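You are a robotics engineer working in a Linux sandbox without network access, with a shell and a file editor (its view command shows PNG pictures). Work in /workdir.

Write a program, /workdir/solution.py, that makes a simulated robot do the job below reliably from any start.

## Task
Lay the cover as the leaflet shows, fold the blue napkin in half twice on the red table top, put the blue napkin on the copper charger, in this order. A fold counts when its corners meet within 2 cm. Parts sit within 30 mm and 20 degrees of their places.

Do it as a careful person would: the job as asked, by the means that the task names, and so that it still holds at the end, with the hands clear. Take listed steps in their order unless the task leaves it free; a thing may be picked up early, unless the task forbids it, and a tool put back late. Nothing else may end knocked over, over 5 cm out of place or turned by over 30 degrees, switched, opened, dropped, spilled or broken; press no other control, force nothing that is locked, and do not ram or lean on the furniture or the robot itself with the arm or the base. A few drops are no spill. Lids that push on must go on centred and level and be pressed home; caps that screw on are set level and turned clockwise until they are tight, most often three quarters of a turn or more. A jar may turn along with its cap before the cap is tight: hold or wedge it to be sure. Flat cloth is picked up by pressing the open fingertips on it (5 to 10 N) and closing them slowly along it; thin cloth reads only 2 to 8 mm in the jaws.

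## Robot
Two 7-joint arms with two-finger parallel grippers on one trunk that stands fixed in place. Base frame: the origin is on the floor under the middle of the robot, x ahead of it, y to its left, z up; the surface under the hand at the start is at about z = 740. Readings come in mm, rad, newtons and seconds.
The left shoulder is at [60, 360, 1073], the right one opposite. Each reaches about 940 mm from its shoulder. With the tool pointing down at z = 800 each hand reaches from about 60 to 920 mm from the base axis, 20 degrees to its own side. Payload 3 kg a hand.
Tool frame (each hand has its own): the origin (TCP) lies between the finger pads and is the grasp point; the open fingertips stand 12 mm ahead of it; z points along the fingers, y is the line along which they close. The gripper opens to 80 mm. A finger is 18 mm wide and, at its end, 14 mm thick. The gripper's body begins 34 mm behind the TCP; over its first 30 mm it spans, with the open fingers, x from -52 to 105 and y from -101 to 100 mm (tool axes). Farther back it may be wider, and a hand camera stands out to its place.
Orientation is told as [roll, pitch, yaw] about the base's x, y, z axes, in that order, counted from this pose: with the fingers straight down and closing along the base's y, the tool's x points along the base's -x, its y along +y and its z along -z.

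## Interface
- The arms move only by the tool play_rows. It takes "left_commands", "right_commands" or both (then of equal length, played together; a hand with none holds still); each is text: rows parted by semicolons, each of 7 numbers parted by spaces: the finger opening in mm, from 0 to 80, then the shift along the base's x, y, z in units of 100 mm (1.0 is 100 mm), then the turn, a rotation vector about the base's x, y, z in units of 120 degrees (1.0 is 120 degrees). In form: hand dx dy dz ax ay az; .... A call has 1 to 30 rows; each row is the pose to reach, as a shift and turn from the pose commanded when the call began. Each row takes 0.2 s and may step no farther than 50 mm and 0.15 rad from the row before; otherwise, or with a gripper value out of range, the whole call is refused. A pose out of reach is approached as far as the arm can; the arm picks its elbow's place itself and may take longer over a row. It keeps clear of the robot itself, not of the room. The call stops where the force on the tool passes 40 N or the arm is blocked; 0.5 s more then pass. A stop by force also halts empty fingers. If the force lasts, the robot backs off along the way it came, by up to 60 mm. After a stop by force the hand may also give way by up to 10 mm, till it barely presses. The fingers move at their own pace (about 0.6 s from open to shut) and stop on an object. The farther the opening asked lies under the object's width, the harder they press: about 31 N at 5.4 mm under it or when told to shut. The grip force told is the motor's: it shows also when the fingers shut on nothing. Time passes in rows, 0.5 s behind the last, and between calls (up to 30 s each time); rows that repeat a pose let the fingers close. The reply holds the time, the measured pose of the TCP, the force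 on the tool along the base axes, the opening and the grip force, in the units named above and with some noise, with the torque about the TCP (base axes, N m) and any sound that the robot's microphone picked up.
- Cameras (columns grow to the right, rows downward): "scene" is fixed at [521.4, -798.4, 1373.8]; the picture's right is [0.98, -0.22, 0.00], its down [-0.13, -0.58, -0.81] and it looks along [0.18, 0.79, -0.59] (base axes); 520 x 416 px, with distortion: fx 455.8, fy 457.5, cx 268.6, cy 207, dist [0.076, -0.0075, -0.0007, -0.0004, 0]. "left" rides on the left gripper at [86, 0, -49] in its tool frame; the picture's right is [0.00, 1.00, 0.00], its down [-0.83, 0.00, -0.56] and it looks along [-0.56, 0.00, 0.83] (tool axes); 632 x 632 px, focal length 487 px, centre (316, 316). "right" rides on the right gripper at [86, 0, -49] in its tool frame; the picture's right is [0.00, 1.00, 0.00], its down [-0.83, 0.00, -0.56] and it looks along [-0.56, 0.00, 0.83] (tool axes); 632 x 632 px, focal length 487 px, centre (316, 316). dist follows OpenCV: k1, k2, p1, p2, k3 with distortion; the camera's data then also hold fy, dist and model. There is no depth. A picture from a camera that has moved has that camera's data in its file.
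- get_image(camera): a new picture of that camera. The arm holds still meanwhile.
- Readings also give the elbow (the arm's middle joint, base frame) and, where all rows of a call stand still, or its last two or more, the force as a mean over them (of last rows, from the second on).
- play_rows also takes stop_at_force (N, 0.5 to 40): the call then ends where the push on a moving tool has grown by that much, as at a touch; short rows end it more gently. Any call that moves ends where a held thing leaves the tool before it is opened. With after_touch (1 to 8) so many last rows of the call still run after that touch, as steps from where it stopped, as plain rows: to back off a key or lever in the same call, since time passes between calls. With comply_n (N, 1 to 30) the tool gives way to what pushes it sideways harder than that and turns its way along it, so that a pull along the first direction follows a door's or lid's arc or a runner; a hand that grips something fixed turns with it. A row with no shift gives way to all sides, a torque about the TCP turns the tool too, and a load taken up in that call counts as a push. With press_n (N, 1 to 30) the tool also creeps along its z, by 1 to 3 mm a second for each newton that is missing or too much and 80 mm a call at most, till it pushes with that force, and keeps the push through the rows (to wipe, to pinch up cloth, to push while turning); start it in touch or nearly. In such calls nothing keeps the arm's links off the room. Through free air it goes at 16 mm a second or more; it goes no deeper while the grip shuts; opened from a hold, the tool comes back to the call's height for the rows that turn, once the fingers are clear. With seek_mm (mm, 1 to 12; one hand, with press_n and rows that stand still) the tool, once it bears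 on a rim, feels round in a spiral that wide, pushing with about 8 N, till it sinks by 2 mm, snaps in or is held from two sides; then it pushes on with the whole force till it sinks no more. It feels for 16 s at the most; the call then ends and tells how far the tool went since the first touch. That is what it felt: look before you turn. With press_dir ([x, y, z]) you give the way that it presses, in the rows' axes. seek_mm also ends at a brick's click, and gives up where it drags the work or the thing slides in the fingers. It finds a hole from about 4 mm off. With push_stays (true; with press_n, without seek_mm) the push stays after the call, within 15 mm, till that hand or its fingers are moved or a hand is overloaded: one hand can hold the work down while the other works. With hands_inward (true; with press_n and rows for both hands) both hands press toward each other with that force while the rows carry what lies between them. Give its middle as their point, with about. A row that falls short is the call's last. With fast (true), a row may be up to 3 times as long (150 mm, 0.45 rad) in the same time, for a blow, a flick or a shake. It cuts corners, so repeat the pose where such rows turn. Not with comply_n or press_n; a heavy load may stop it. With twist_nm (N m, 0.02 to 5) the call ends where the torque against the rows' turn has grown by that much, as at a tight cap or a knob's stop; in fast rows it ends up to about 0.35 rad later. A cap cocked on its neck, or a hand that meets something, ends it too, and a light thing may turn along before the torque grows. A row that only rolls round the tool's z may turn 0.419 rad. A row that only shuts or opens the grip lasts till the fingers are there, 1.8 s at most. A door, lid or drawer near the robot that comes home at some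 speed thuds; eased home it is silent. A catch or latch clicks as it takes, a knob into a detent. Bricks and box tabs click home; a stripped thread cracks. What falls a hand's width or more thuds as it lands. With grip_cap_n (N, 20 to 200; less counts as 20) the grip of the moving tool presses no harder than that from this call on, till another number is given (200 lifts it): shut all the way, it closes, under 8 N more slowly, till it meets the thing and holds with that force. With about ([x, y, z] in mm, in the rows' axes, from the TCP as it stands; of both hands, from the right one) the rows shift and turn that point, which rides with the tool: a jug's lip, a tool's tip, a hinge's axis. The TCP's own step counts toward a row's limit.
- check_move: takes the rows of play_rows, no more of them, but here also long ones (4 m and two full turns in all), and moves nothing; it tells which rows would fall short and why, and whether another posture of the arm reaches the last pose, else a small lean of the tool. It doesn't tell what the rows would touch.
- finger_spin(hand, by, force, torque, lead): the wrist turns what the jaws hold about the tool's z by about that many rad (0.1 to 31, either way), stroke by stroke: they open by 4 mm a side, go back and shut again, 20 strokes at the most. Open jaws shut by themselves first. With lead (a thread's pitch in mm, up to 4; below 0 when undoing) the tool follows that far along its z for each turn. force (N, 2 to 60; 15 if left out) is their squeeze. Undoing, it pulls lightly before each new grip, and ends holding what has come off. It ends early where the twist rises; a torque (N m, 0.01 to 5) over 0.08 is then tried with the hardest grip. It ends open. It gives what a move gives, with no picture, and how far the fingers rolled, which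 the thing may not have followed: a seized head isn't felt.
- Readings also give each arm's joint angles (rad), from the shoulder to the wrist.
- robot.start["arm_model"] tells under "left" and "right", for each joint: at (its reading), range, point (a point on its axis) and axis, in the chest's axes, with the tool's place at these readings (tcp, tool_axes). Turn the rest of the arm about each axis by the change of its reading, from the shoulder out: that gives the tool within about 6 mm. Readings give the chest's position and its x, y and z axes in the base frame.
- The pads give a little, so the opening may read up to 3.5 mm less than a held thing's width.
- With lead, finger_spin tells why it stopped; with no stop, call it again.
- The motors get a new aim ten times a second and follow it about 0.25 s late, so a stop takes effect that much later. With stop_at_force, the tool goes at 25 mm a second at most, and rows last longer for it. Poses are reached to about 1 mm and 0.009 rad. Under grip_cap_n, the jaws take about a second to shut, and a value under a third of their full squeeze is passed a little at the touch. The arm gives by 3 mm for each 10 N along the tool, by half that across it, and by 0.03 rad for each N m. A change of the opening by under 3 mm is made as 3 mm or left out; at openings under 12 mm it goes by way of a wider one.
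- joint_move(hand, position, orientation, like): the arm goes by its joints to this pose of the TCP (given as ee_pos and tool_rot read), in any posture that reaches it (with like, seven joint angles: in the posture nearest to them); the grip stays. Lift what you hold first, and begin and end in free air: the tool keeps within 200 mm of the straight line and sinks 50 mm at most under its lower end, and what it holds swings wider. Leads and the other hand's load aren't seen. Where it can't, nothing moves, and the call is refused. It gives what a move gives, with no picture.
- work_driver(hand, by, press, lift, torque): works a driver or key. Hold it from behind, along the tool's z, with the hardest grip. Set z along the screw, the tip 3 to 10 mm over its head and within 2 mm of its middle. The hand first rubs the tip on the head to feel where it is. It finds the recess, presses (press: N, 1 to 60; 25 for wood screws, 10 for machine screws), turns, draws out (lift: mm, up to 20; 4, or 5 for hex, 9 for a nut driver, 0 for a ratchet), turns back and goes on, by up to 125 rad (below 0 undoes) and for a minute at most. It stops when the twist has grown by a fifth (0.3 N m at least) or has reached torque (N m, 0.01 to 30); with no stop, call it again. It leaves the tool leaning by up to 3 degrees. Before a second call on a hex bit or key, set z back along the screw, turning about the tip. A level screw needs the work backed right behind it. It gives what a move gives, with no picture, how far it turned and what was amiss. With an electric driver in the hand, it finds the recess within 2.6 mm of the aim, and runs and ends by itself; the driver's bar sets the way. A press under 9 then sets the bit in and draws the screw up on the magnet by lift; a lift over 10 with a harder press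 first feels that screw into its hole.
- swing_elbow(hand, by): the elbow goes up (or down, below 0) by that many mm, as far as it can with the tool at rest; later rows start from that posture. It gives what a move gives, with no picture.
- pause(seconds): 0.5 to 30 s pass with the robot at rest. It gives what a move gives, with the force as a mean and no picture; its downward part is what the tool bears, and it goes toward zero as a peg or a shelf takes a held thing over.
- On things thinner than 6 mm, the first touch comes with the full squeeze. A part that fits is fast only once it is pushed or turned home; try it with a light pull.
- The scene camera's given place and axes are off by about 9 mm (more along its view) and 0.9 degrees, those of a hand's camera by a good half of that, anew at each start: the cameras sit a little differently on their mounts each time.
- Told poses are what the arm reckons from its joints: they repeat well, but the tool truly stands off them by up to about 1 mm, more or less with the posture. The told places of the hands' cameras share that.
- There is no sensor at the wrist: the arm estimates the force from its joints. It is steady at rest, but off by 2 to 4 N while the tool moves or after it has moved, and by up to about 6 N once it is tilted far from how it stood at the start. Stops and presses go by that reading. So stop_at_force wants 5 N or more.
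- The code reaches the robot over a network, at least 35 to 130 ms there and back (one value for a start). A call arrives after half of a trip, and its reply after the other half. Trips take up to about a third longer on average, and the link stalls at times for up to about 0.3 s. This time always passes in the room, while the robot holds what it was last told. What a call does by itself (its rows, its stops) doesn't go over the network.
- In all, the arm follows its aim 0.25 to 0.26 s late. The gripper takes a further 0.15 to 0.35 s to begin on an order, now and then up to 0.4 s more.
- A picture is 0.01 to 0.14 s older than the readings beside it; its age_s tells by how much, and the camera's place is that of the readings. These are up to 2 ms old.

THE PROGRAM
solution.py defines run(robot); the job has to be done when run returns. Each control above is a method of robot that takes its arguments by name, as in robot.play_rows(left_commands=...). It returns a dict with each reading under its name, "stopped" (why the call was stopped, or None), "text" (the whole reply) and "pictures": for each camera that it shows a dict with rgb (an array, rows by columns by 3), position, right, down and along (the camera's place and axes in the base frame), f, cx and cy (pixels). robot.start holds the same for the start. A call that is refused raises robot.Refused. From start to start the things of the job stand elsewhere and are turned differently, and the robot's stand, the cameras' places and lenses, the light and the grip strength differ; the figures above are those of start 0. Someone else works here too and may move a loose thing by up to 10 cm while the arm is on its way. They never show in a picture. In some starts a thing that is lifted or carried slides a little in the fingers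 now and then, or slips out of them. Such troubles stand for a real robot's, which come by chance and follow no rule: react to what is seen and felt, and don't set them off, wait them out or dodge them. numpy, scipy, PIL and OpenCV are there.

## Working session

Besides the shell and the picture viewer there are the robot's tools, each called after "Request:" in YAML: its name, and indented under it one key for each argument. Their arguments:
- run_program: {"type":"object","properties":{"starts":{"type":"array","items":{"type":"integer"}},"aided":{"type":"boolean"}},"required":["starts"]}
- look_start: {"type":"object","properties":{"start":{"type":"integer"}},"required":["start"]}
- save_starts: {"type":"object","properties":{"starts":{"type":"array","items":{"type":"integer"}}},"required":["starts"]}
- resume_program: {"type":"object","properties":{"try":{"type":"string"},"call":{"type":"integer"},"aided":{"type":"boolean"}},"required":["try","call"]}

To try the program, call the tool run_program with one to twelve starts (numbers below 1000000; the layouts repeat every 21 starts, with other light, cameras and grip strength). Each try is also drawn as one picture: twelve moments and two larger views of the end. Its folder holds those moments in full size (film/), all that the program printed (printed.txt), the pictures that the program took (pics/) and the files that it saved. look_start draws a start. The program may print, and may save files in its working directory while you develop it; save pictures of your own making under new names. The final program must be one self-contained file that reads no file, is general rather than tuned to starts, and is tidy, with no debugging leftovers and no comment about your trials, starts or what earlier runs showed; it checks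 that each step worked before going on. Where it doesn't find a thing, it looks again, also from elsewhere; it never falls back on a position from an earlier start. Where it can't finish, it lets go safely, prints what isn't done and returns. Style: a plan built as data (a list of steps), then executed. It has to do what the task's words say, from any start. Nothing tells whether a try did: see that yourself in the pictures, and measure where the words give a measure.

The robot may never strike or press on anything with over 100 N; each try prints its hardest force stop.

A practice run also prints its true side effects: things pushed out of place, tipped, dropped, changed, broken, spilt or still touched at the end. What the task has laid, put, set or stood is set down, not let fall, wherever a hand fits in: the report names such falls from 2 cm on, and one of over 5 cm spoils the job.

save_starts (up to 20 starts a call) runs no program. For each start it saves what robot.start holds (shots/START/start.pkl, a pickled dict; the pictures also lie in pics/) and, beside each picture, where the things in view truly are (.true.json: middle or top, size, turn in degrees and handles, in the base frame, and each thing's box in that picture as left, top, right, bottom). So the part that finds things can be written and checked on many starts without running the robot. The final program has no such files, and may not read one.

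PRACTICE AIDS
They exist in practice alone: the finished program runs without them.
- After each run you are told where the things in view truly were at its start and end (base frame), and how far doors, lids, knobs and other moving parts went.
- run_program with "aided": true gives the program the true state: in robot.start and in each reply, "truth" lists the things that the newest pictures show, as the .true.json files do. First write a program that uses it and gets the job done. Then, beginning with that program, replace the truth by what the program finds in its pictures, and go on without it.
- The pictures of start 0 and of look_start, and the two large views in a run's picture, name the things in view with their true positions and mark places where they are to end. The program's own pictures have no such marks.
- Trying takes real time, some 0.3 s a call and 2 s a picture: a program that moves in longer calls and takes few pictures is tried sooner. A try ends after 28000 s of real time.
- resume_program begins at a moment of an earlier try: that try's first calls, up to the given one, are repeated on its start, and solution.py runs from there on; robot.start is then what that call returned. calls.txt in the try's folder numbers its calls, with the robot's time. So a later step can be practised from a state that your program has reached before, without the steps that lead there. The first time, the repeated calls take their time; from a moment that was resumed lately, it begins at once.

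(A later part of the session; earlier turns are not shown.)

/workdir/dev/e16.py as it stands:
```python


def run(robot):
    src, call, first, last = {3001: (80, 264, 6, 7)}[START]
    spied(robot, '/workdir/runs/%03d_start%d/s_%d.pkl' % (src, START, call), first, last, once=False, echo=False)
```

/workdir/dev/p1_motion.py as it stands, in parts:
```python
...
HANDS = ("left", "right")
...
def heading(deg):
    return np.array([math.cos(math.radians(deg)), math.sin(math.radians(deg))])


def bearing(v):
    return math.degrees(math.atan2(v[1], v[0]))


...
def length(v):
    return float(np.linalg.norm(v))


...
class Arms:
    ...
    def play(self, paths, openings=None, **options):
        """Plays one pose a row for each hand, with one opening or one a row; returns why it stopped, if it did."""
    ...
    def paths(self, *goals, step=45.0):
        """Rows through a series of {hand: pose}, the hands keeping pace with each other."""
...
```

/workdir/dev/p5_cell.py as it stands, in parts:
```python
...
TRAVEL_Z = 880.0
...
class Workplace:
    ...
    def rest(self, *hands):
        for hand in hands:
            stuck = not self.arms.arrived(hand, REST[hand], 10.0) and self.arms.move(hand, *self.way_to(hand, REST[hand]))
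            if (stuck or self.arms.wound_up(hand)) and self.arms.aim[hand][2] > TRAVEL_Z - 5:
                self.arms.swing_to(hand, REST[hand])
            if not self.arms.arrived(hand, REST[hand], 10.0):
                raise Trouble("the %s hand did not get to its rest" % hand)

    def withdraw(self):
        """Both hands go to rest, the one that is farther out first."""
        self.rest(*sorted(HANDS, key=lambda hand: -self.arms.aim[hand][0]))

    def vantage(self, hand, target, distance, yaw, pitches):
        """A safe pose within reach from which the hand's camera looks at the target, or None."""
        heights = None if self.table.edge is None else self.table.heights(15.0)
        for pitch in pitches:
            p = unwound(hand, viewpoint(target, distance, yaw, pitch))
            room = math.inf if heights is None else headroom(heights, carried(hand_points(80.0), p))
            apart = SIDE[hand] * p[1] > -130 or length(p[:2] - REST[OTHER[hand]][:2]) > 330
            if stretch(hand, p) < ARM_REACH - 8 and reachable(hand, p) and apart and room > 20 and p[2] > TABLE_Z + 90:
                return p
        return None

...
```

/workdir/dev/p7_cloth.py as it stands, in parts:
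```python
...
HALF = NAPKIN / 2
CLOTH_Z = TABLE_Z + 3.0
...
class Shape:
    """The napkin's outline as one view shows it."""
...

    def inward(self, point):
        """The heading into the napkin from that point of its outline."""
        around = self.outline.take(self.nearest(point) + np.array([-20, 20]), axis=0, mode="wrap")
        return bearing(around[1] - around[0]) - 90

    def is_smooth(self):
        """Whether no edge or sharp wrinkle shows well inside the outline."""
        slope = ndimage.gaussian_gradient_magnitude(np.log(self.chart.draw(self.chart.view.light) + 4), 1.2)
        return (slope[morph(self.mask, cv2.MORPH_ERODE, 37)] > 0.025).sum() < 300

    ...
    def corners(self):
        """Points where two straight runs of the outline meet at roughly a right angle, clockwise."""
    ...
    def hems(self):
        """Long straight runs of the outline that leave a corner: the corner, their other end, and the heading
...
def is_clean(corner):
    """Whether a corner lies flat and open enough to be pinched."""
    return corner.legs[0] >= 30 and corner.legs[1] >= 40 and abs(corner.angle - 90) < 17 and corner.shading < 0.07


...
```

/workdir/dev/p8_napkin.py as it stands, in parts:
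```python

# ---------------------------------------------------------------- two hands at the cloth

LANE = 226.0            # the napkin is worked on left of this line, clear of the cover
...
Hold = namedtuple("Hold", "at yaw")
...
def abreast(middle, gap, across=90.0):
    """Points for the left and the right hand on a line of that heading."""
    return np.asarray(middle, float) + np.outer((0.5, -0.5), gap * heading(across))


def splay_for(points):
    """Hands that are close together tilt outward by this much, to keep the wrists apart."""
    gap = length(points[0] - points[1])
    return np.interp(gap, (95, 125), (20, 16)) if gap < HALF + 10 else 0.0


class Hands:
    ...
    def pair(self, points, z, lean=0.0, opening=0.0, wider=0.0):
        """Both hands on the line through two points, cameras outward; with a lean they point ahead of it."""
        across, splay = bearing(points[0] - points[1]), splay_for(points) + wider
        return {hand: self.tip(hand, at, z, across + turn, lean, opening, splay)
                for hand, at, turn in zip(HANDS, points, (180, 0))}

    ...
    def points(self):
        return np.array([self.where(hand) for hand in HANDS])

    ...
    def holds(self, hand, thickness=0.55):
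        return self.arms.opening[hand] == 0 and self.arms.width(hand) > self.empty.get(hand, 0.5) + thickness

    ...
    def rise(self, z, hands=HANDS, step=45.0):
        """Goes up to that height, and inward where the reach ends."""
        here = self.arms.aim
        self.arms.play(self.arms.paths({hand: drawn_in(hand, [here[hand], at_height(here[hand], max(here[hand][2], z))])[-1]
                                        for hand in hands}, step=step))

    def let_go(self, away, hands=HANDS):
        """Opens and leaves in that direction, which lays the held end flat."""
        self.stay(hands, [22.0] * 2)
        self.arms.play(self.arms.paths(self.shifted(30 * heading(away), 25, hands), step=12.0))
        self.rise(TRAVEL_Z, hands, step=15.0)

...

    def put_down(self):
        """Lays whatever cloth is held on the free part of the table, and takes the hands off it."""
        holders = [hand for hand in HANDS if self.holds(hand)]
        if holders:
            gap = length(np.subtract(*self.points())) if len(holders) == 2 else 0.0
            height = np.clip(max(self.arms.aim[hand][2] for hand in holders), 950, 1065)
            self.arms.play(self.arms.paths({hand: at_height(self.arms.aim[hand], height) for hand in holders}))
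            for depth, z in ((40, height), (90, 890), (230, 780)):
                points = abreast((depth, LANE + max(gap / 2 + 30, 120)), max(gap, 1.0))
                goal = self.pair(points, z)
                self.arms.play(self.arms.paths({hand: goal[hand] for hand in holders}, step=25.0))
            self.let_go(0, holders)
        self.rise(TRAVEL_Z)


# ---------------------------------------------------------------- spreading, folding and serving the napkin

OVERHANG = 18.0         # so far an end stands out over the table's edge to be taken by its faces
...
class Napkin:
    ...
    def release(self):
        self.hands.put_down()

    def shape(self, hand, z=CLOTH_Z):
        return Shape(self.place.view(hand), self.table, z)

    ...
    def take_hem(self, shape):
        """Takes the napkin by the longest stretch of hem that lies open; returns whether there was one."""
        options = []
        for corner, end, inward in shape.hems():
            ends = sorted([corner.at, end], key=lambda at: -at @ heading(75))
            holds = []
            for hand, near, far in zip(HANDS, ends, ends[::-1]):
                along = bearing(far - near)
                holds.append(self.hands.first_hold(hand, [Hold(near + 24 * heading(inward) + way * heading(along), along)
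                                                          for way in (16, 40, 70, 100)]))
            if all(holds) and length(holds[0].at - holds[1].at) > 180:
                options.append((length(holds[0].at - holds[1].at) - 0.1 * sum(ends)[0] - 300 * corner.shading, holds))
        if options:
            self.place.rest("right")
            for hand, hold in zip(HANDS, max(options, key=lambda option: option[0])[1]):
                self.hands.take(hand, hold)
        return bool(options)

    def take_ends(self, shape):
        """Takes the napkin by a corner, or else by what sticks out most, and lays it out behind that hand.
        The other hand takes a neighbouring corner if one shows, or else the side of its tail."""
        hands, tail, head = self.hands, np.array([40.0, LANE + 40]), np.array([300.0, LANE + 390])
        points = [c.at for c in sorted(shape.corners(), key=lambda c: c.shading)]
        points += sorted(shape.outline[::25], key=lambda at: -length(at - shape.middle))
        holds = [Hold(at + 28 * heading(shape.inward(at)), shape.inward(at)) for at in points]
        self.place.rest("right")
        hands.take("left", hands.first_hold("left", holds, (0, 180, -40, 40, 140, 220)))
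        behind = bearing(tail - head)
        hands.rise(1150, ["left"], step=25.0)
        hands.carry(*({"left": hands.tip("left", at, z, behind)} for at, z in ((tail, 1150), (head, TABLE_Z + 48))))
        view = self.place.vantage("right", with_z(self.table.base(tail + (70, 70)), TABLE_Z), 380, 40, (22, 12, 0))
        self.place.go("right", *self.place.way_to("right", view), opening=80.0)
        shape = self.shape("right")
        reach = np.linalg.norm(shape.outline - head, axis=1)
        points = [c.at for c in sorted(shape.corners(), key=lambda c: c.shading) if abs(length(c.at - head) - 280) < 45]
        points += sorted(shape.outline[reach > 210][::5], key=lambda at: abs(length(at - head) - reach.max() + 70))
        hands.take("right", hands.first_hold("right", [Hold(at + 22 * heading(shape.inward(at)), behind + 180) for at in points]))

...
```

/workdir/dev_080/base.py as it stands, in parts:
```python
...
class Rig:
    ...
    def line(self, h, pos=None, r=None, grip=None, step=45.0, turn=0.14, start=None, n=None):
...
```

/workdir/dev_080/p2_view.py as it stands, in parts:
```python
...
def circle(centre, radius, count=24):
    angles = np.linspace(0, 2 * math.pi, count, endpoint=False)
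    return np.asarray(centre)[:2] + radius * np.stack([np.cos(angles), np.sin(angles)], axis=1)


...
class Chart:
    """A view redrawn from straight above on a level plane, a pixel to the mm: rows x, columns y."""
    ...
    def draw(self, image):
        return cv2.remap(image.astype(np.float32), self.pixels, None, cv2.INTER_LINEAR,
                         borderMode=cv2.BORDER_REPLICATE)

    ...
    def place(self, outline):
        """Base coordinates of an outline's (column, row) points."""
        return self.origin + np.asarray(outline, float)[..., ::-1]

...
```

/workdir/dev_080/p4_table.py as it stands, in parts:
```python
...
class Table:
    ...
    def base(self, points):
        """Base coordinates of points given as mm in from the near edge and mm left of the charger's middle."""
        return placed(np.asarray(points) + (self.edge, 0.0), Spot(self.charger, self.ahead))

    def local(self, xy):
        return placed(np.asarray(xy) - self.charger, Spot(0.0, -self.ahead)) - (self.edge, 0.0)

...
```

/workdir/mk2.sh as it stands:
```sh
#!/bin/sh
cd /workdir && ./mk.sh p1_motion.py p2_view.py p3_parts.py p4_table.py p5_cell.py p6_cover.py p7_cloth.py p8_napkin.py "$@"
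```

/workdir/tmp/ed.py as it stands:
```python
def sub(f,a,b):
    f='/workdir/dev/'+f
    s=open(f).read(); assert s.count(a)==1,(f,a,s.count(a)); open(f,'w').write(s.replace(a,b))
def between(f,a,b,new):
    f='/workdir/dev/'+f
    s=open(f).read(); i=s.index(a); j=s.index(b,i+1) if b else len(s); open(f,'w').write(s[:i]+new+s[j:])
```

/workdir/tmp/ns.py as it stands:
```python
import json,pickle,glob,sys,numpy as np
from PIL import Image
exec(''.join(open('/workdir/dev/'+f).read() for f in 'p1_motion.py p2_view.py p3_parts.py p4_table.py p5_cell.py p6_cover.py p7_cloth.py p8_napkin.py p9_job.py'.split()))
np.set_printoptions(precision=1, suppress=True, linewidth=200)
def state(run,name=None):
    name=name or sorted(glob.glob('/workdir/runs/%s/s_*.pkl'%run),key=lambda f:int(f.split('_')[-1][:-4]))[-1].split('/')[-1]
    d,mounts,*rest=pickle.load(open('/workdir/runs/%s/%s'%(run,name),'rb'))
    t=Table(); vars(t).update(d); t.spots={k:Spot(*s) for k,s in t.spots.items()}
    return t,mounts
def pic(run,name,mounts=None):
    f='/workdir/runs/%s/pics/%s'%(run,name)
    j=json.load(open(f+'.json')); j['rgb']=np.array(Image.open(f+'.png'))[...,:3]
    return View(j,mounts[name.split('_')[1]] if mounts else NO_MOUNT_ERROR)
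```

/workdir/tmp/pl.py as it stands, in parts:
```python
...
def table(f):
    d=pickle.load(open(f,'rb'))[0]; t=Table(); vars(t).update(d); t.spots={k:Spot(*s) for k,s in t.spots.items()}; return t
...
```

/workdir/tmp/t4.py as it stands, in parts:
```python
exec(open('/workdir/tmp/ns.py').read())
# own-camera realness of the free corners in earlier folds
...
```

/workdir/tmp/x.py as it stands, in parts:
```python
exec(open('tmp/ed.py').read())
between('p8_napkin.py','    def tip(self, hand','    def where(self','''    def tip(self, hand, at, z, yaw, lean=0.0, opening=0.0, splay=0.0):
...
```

View /workdir/tmp/a.png

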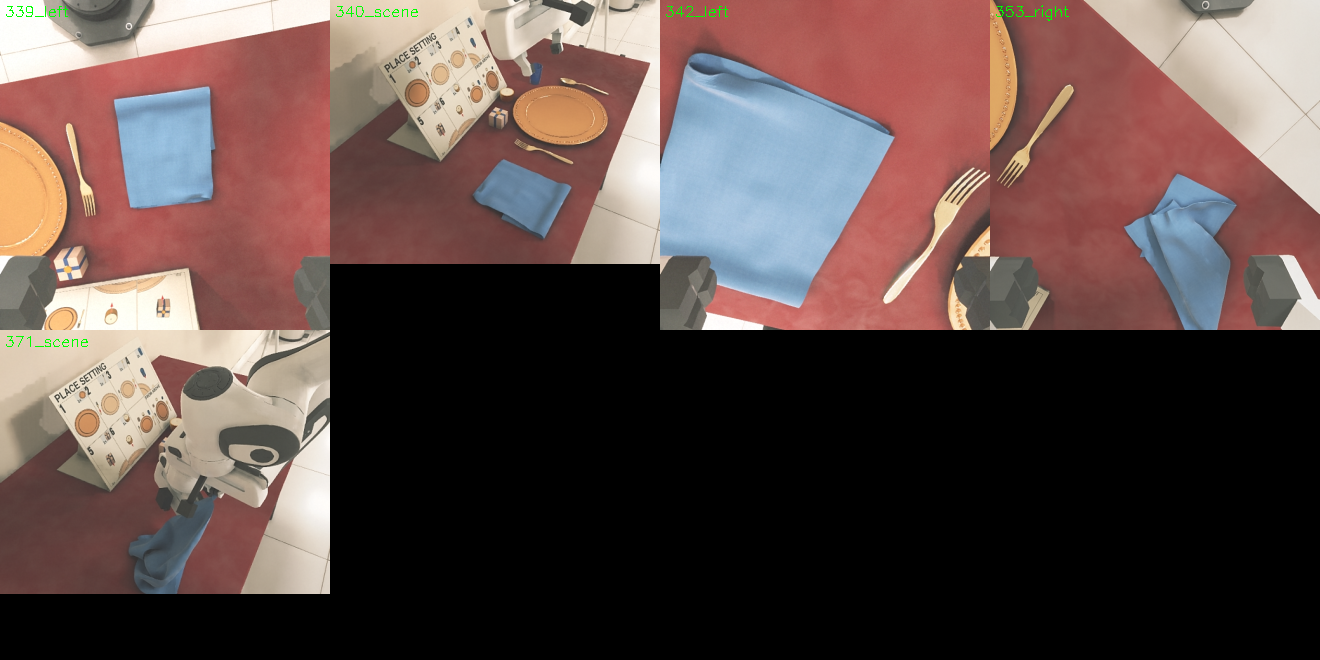

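```bash
cd /workdir; cat > tmp/show.py <<'E'
exec(open('/workdir/tmp/ns.py').read())
def chart_of(run,name,marks=(),size=None,z=CLOTH_Z,half=260):
    t,mo=state(run); v=pic(run,name,mo); sh=Shape(v,t,z); c=t.base(sh.middle)
    ch=Chart(v,z,c-half,c+half); im=np.stack([ch.draw(v.rgb[...,k]) for k in range(3)],2)[:2*half,:2*half].clip(0,255).astype(np.uint8).copy()
    def px(p): q=t.base(p)-ch.origin; return int(q[1]),int(q[0])
    for k in sh.corners(): cv2.circle(im,px(k.at),5,(0,255,0) if is_clean(k) else (255,255,0),1)
    for k,e,i in sh.hems(): cv2.line(im,px(k.at),px(e),(255,255,255),1)
    for m in marks:
        p=np.array(m[:2],float); cv2.circle(im,px(p),3,(255,0,255),-1)
        if len(m)>2: cv2.line(im,px(p+16*heading(m[2]+90)),px(p-16*heading(m[2]+90)),(255,0,255),1)
    im=im[::-1,::-1].copy(); cv2.putText(im,name,(3,14),0,0.5,(0,255,0),1)
    return cv2.resize(im,(size,size),interpolation=cv2.INTER_AREA) if size else im
def grid(ims,cols,out='/workdir/tmp/a.png'):
    ims=list(ims)
    while len(ims)%cols: ims.append(ims[0]*0)
    Image.fromarray(np.vstack([np.hstack(ims[i:i+cols]) for i in range(0,len(ims),cols)])).save(out)
E
python3 - <<'E'
exec(open('/workdir/tmp/show.py').read())
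grid([chart_of('081_start3001','353_right',[(210,395,53),(300,616)],half=200)],1)
E
grep -h 'pinch right' runs/0{73,78,80}_*/log.txt | sort | uniq -c | head -20 | tr '\n' ';'; for r in runs/080_start3010 runs/080_start3001; do sed 's/), (/ | /' $r/q.txt | tr -d '[](),' | awk '$5<762 || $19<762' | awk '{print $1,$3,$4,$5,$6,$7,$8,"|",$17,$18,$19,$20,$21,$22}' | awk '$1>150 && $1<200' | head -30 | tail -8; done
```

```text
      1   pinch right False 30.0 0.0;      1   pinch right False 39.8 0.0;      2   pinch right False 39.9 0.0;      2   pinch right False 40.0 0.0;      1   pinch right False 40.3 0.0;      1   pinch right False 40.5 0.0;      1   pinch right True 0.7 0.0;      1   pinch right True 1.5 0.0;      1   pinch right True 1.6 0.0;      1   pinch right True 1.7 0.0;      3   pinch right True 2.0 0.0;      4   pinch right True 2.2 0.0;      4   pinch right True 2.3 0.0;      2   pinch right True 2.4 0.0;      1   pinch right True 2.5 0.0;175 657 275 756 0 0 -194 | -429 1050 0 0 1 -0.6
176 658 275 754 0 0 -194 | -429 1050 0 0 1 -0.6
177 760 298 754 0 0 -163 | -429 1050 0 0 1 -0.6
178 759 299 799 0 0 -163 | -429 1050 0 0 1 -0.6
179 785 315 891 0 10 -133 | -429 1050 0 0 1 -0.6
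181 746 302 803 0 0 -120 | -429 1050 0 0 1 -0.6
182 746 302 757 0 0 -120 | -429 1050 0 0 1 -0.6
183 748 302 754 0 0 -120 | -429 1050 0 0 1 -0.6
177 702 318 800 0 0 -110 | 89 754 0 0 73 0.4
178 702 318 800 0 0 -110 | 88 798 0 0 73 0.3
179 702 318 800 0 0 -110 | 88 761 0 0 74 0.4
180 702 318 800 0 0 -110 | 88 761 0 0 74 0.4
181 702 318 800 0 0 -110 | 88 803 0 0 74 0.3
182 702 318 800 0 0 -110 | 50 890 0 10 89 0.3
184 702 318 800 0 0 -111 | 95 803 0 0 61 0.4
185 702 318 800 0 0 -110 | 95 757 0 0 61 0.4
```

View /workdir/tmp/a.png

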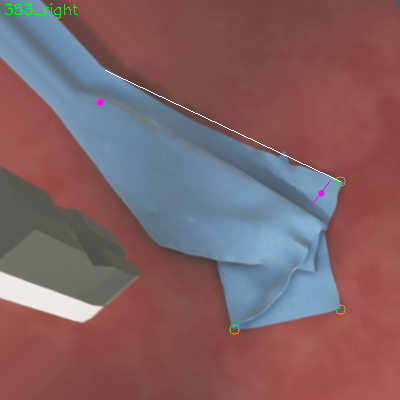

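```bash
cd /workdir; python3 - <<'E'
exec(open('tmp/ed.py').read())
f='p8_napkin.py'
between('p7_cloth.py','    def inward(self','    def is_smooth','''    def inside(self, points, depth):
        """For each point, the nearest one that lies so far inside the outline, or as far as any does."""
        room = ndimage.distance_transform_edt(self.mask)
        inner = self.table.local(self.chart.points[room >= min(depth, room.max())])
        return [inner[np.linalg.norm(inner - point, axis=1).argmin()] for point in points]

''')
sub(f,'''        holds = [Hold(at + 28 * heading(shape.inward(at)), shape.inward(at)) for at in points]
''','''        holds = [Hold(at, bearing(at - point)) for at, point in zip(shape.inside(points, 26), points)]
''')
sub(f,'''[Hold(at + 22 * heading(shape.inward(at)), behind + 180) for at in points]''','''[Hold(at, behind + 180) for at in shape.inside(points, 26)]''')
sub(f,'''Hold(near + 24 * heading(inward) + way * heading(along), along)
                                                          for way in (16, 40, 70, 100)''','''Hold(near + 28 * heading(inward) + way * heading(along), along)
                                                          for way in (18, 40, 70, 100)''')
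between(f,'    def put_down','# ------','''    def put_down(self):
        """Lays whatever cloth is held on the free part of the table, and takes the hands off it."""
        holders = [hand for hand in HANDS if self.holds(hand)]
        if holders:
            gap = length(np.subtract(*self.points())) if len(holders) == 2 else 0.0
            height = np.clip(max(self.arms.aim[hand][2] for hand in holders), 950 if gap else 1090, 1100)
            self.rise(height, holders, step=25.0)
            with contextlib.suppress(Trouble):
                self.place.rest(*(hand for hand in HANDS if hand not in holders))
            for depth, z in ((40, height), (90, 890), (230, 780)):
                goal = self.pair(abreast((depth, LANE + max(gap / 2 + 30, 130)), max(gap, 1.0)), z)
                self.arms.play(self.arms.paths({hand: goal[hand] for hand in holders}, step=25.0))
            self.let_go(0, holders)
        self.rise(TRAVEL_Z)


''')
sub(f,'''        across, splay = bearing(points[0] - points[1]), splay_for(points) + wider
''','''        across, splay = bearing(points[0] - points[1]), splay_for(points) + wider
''')
sub(f,'''    return np.interp(gap, (95, 125), (20, 16)) if gap < HALF + 10 else 0.0''','''    return np.interp(gap, (95, 125), (20, 16)) if 10 < gap < HALF + 10 else 0.0''')
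between('p5_cell.py','    def withdraw','    def vantage','''    def withdraw(self):
        """Both hands go to rest: first the one that is farther out, unless the other hems it in."""
        order = sorted(HANDS, key=lambda hand: -self.arms.aim[hand][0])
        with contextlib.suppress(Trouble):
            self.rest(*order)
        self.rest(*order[::-1])

''')
sub(f,'''        self.hands.put_down()
''','''        self.hands.put_down()
        self.place.withdraw()
''')
E
./mk2.sh p9_job.py spy.py full.py e16.py
```

```text
2095 ../solution.py
```

Request:
resume_program:
  try: "080_start3001"
  call: 291
  aided: true

```text
start 3001: the program ran to its end; ended at 1250 s after 363 calls; force stops 0; side effects: none; picture: runs/082_start3001/film.png
truly, at the start (base frame, mm): dessert fork middle [845.0, 333.0, 746.0], turned -72.0 degrees; dessert spoon middle [725.0, 281.0, 747.0], turned -84.0 degrees; blue shot glass middle [820.0, 122.0, 774.0], turned -116.0 degrees; pink favour box middle [777.0, -384.0, 761.0], turned -53.0 degrees; gold tea light middle [701.0, 106.0, 755.0], turned -86.0 degrees; blue napkin middle [588.0, 220.0, 758.0], its own corners [[619.0, 304.0, 742.0], [673.0, 174.0, 741.0], [638.0, 104.0, 741.0], [505.0, 228.0, 741.0]], 29% lying open; red table top top [810.0, 0.0, 740.0], turned -90.0 degrees; cover charger top [650.0, -170.0, 745.0], turned -90.0 degrees; copper charger middle [650.0, -170.0, 747.0], turned -90.0 degrees; leaflet middle [968.0, -25.0, 873.0], turned -90.0 degrees
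truly, at the end (base frame, mm): dessert fork middle [620.0, 50.0, 746.0], turned 24.0 degrees; dessert spoon middle [628.0, -363.0, 747.0], turned 0.0 degrees; blue shot glass middle [797.0, -312.0, 774.0], turned -176.0 degrees; pink favour box middle [807.0, -42.0, 761.0], turned -90.0 degrees; gold tea light middle [842.0, -172.0, 755.0], turned -131.0 degrees; blue napkin middle [661.0, 198.0, 744.0], its own corners [[485.0, 350.0, 741.0], [787.0, 361.0, 741.0], [822.0, 81.0, 741.0], [524.0, 21.0, 745.0]], 85% lying open; red table top top [810.0, 0.0, 740.0], turned -90.0 degrees; cover charger top [650.0, -170.0, 745.0], turned -90.0 degrees
DONE ['6@634 the napkin does not lie open', '6@733 the napkin does not lie open', '6@850 the napkin does not lie open', '6@954 the napkin does not lie open', '6@1066 the napkin does not lie open', '6@1105 the left hand did not get hold of the napkin', '6@1151 the left hand did not get hold of the napkin']
```

```bash
cd /workdir; ls; ls dev; wc -l dev/p*.py; cat runs/082_start3001/log.txt | head -150
```

```text
__pycache__
dev
dev_067
dev_080
mk.sh
mk2.sh
pics
runs
shots
solution.py
start0
tmp
aid.py
base.py
data.py
e1.py
e10.py
e11.py
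e12.py
e13.py
e14.py
e15.py
e16.py
e17.py
e18.py
e2.py
e3.py
e4.py
e5.py
e6.py
e7.py
e8.py
e9.py
full.py
h.py
mont.py
p1_motion.py
p2_view.py
p3_old.py
p3_parts.py
p4_table.py
p5_cell.py
p6_cover.py
p7_cloth.py
p7_old.py
p8_napkin.py
p9_job.py
spy.py
   221 dev/p1_motion.py
   155 dev/p2_view.py
   177 dev/p3_old.py
   157 dev/p3_parts.py
   342 dev/p4_table.py
   181 dev/p5_cell.py
   153 dev/p6_cover.py
   149 dev/p7_cloth.py
    62 dev/p7_old.py
   550 dev/p8_napkin.py
    61 dev/p9_job.py
  2208 total
== 6 spread the napkin  call 0 T 527
  look 535 [[73, 447], [64, 277], [272, 263], [283, 426]] size 210 167 turn -4 miss [2, 2, 6, 8] fill 0.98
    T 535  [[185, 280, 1], [182, 279, 0], [270, 263, 3], [272, 269, 3]] open 0.33 top 21 sides [87, 3, 89, 6] max 90
  take_hem False area 0.31
  corners left [([267, 263], 126, 100, [30, 75], 0.1), ([53, 275], 42, 88, [55, 75], 0.07)]
  take_corners False area 0.31
  pinch left True [248, 290, 310] 1.7 0.0
  pinch right True [183, 347, 53] 2.0 0.0
  take_ends None area 0.31
  taut 359 [[100, 583], [100, 224]]
    T 612  [[104, 167, 269], [99, 397, 111], [87, 557, 328], [52, 368, 156]] open 0.16 top 338 sides [236, 279, 269, 257] max 394
  let go [[305, 601], [305, 256]] [1.7, 1.7]
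    T 620 held [[336, 199, 4], [107, 421, 1], [292, 576, 36], [142, 389, 3]] open 0.4 top 50 sides [271, 318, 243, 241] max 380
  look 634 [[107, 423], [332, 194], [383, 252], [351, 638]] size 201 314 turn 42 miss [2, 3, 33, 12] fill 0.85
    T 634  [[334, 196, 3], [105, 421, 1], [336, 617, 45], [139, 388, 3]] open 0.49 top 47 sides [273, 321, 306, 304] max 423
spread the napkin: the napkin does not lie open
== 6 spread the napkin  call 60 T 643
  look 645 [[107, 422], [329, 192], [381, 258], [347, 634]] size 202 310 turn 42 miss [3, 5, 35, 6] fill 0.84
    T 645  [[334, 196, 3], [105, 421, 1], [336, 617, 45], [139, 388, 3]] open 0.49 top 47 sides [273, 321, 306, 304] max 423
  pinch left True [352, 593, -140] 2.2 0.0
  pinch right False [140, 412, 40] 42.3 0.0
  pinch right True [140, 412, 40] 1.7 0.0
  take_hem True area 0.48
  taut 308 [[100, 550], [100, 242]]
    T 711  [[111, 237, 66], [69, 270, 311], [90, 540, 316], [100, 250, 337]] open 0.13 top 338 sides [271, 250, 270, 290] max 393
  let go [[305, 550], [305, 256]] [2.2, 1.7]
    T 719 held [[63, 255, 1], [283, 268, 9], [300, 540, 27], [299, 263, 50]] open 0.36 top 50 sides [241, 220, 273, 277] max 371
  look 733 [[275, 564], [65, 257], [310, 247], [320, 562]] size 145 316 turn -2 miss [7, 1, 11, 15] fill 0.86
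    T 733  [[63, 255, 1], [279, 266, 4], [279, 561, 1], [278, 263, 16]] open 0.37 top 35 sides [215, 216, 295, 298] max 374
spread the napkin: the napkin does not lie open
== 6 spread the napkin  call 106 T 737
  look 740 [[275, 564], [66, 257], [310, 247], [320, 563]] size 145 316 turn -2 miss [7, 2, 11, 15] fill 0.86
    T 740  [[63, 255, 1], [279, 266, 4], [279, 561, 1], [278, 263, 16]] open 0.37 top 35 sides [215, 216, 295, 298] max 374
  pinch left False [272, 424, -142] 42.3 0.0
  pinch left True [272, 424, -142] 1.4 0.0
  pinch right True [99, 291, 38] 1.7 0.0
  take_hem True area 0.35
  taut 330 [[100, 558], [100, 227]]
    T 829  [[96, 180, 326], [122, 381, 201], [33, 533, 228], [111, 472, 195]] open 0.16 top 336 sides [320, 238, 178, 104] max 371
  let go [[305, 572], [305, 256]] [1.4, 1.7]
    T 837 held [[301, 207, 38], [261, 389, 14], [195, 574, 25], [221, 510, 2]] open 0.27 top 49 sides [315, 187, 196, 72] max 382
  look 850 [[204, 593], [294, 227], [338, 232], [337, 614]] size 89 377 turn 6 miss [19, 2, 16, 17] fill 0.97
    T 850  [[297, 223, 1], [261, 389, 14], [200, 560, 25], [221, 510, 1]] open 0.3 top 41 sides [296, 170, 181, 59] max 351
spread the napkin: the napkin does not lie open
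== 6 spread the napkin  call 173 T 853
  look 855 [[203, 592], [294, 227], [338, 232], [337, 614]] size 90 376 turn 6 miss [19, 2, 16, 18] fill 0.97
    T 855  [[297, 223, 1], [261, 389, 14], [200, 560, 25], [221, 510, 1]] open 0.3 top 41 sides [296, 170, 181, 59] max 351
  pinch left False [258, 395, -8] 41.7 0.0
  pinch left True [258, 395, -8] 3.1 0.0
  pinch right True [186, 415, 53] 1.7 0.0
  take_ends None area 0.29
  taut 260 [[100, 523], [100, 262]]
    T 932  [[81, 554, 167], [100, 528, 323], [72, 235, 326], [125, 502, 242]] open 0.17 top 349 sides [101, 159, 294, 284] max 356
  let go [[305, 516], [305, 269]] [2.5, 1.7]
    T 940 held [[160, 586, 5], [306, 522, 37], [285, 240, 20], [279, 503, 1]] open 0.21 top 59 sides [145, 162, 283, 263] max 368
  look 954 [[159, 588], [309, 226], [384, 268], [332, 567]] size 118 344 turn 22 miss [2, 12, 33, 3] fill 0.65
    T 954  [[160, 591, 8], [322, 537, 15], [297, 241, 12], [281, 502, 1]] open 0.27 top 43 sides [150, 170, 297, 261] max 375
spread the napkin: the napkin does not lie open
== 6 spread the napkin  call 227 T 961
  look 963 [[160, 588], [310, 225], [386, 268], [333, 567]] size 119 345 turn 22 miss [2, 12, 33, 3] fill 0.64
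    T 963  [[160, 591, 8], [322, 537, 15], [297, 241, 12], [281, 502, 1]] open 0.27 top 43 sides [150, 170, 297, 261] max 375
  take_hem False area 0.24
  corners left []
  take_corners False area 0.24
  pinch left True [324, 285, 68] 2.5 0.0
  pinch right True [145, 424, 53] 3.1 0.0
  take_ends None area 0.24
  taut 285 [[100, 535], [100, 250]]
    T 1045  [[58, 159, 261], [124, 342, 161], [104, 582, 326], [92, 349, 197]] open 0.15 top 343 sides [203, 218, 291, 266] max 430
  let go [[305, 528], [305, 257]] [2.5, 3.1]
    T 1053 held [[256, 138, 1], [159, 358, 1], [303, 575, 36], [204, 353, 6]] open 0.31 top 55 sides [221, 240, 262, 244] max 440
  look 1066 [[289, 572], [259, 139], [327, 136], [332, 570]] size 55 434 turn -3 miss [14, 2, 23, 14] fill 1.57
    T 1066  [[263, 135, 1], [159, 358, 1], [318, 569, 13], [204, 353, 5]] open 0.36 top 33 sides [225, 246, 264, 244] max 437
spread the napkin: the napkin does not lie open
== 6 spread the napkin  call 278 T 1073
  look 1075 [[289, 574], [260, 139], [327, 136], [333, 572]] size 55 436 turn -3 miss [16, 2, 23, 15] fill 1.57
    T 1075  [[263, 135, 1], [159, 358, 1], [318, 569, 13], [204, 353, 5]] open 0.36 top 33 sides [225, 246, 264, 244] max 437
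  take_hem False area 0.34
  corners left []
  take_corners False area 0.34
  pinch left False [193, 355, 1] 41.7 0.0
  pinch left False [193, 355, 1] 53.8 0.0
spread the napkin: the left hand did not get hold of the napkin
== 6 spread the napkin  call 297 T 1108
  look 1111 [[275, 570], [261, 134], [317, 133], [322, 569]] size 52 436 turn -1 miss [15, 4, 16, 16] fill 1.64
    T 1111  [[265, 130, 1], [160, 350, 1], [306, 567, 9], [201, 350, 5]] open 0.35 top 29 sides [229, 243, 261, 241] max 438
  take_hem False area 0.33
  corners left [([209, 414], -19, 87, [16, 16], 0.08)]
  take_corners False area 0.33
  pinch left False [193, 348, 6] 42.0 0.0
  pinch left False [193, 348, 6] 53.8 0.0
spread the napkin: the left hand did not get hold of the napkin
== 6 spread the napkin  call 316 T 1154
  look 1157 [[263, 568], [261, 133], [319, 134], [311, 569]] size 53 434 turn 1 miss [16, 5, 17, 18] fill 1.61
    T 1157  [[265, 130, 1], [158, 354, 1], [294, 566, 9], [200, 352, 6]] open 0.34 top 29 sides [231, 248, 252, 233] max 437
  pinch left False [192, 352, 7] 42.0 0.0
  pinch left True [192, 352, 7] 1.7 0.0
  pinch right True [216, 395, 53] 1.7 0.0
  take_ends None area 0.33
  taut 257 [[100, 521], [100, 264]]
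    T 1229  [[111, 506, 45], [116, 545, 336], [122, 253, 289], [97, 189, 104]] open 0.1 top 342 sides [322, 293, 295, 197] max 425
  let go [[305, 514], [305, 271]] [1.7, 1.7]
    T 1237 held [[35, 520, 1], [315, 536, 57], [339, 258, 16], [74, 191, 5]] open 0.76 top 57 sides [331, 285, 282, 273] max 424
  look 1250 [[36, 518], [71, 192], [368, 219], [347, 541]] size 305 325 turn 4 miss [2, 4, 16, 11] fill 0.95
    T 1250  [[35, 520, 1], [337, 531, 1], [372, 251, 1], [74, 191, 5]] open 0.85 top 25 sides [331, 302, 282, 304] max 431
```

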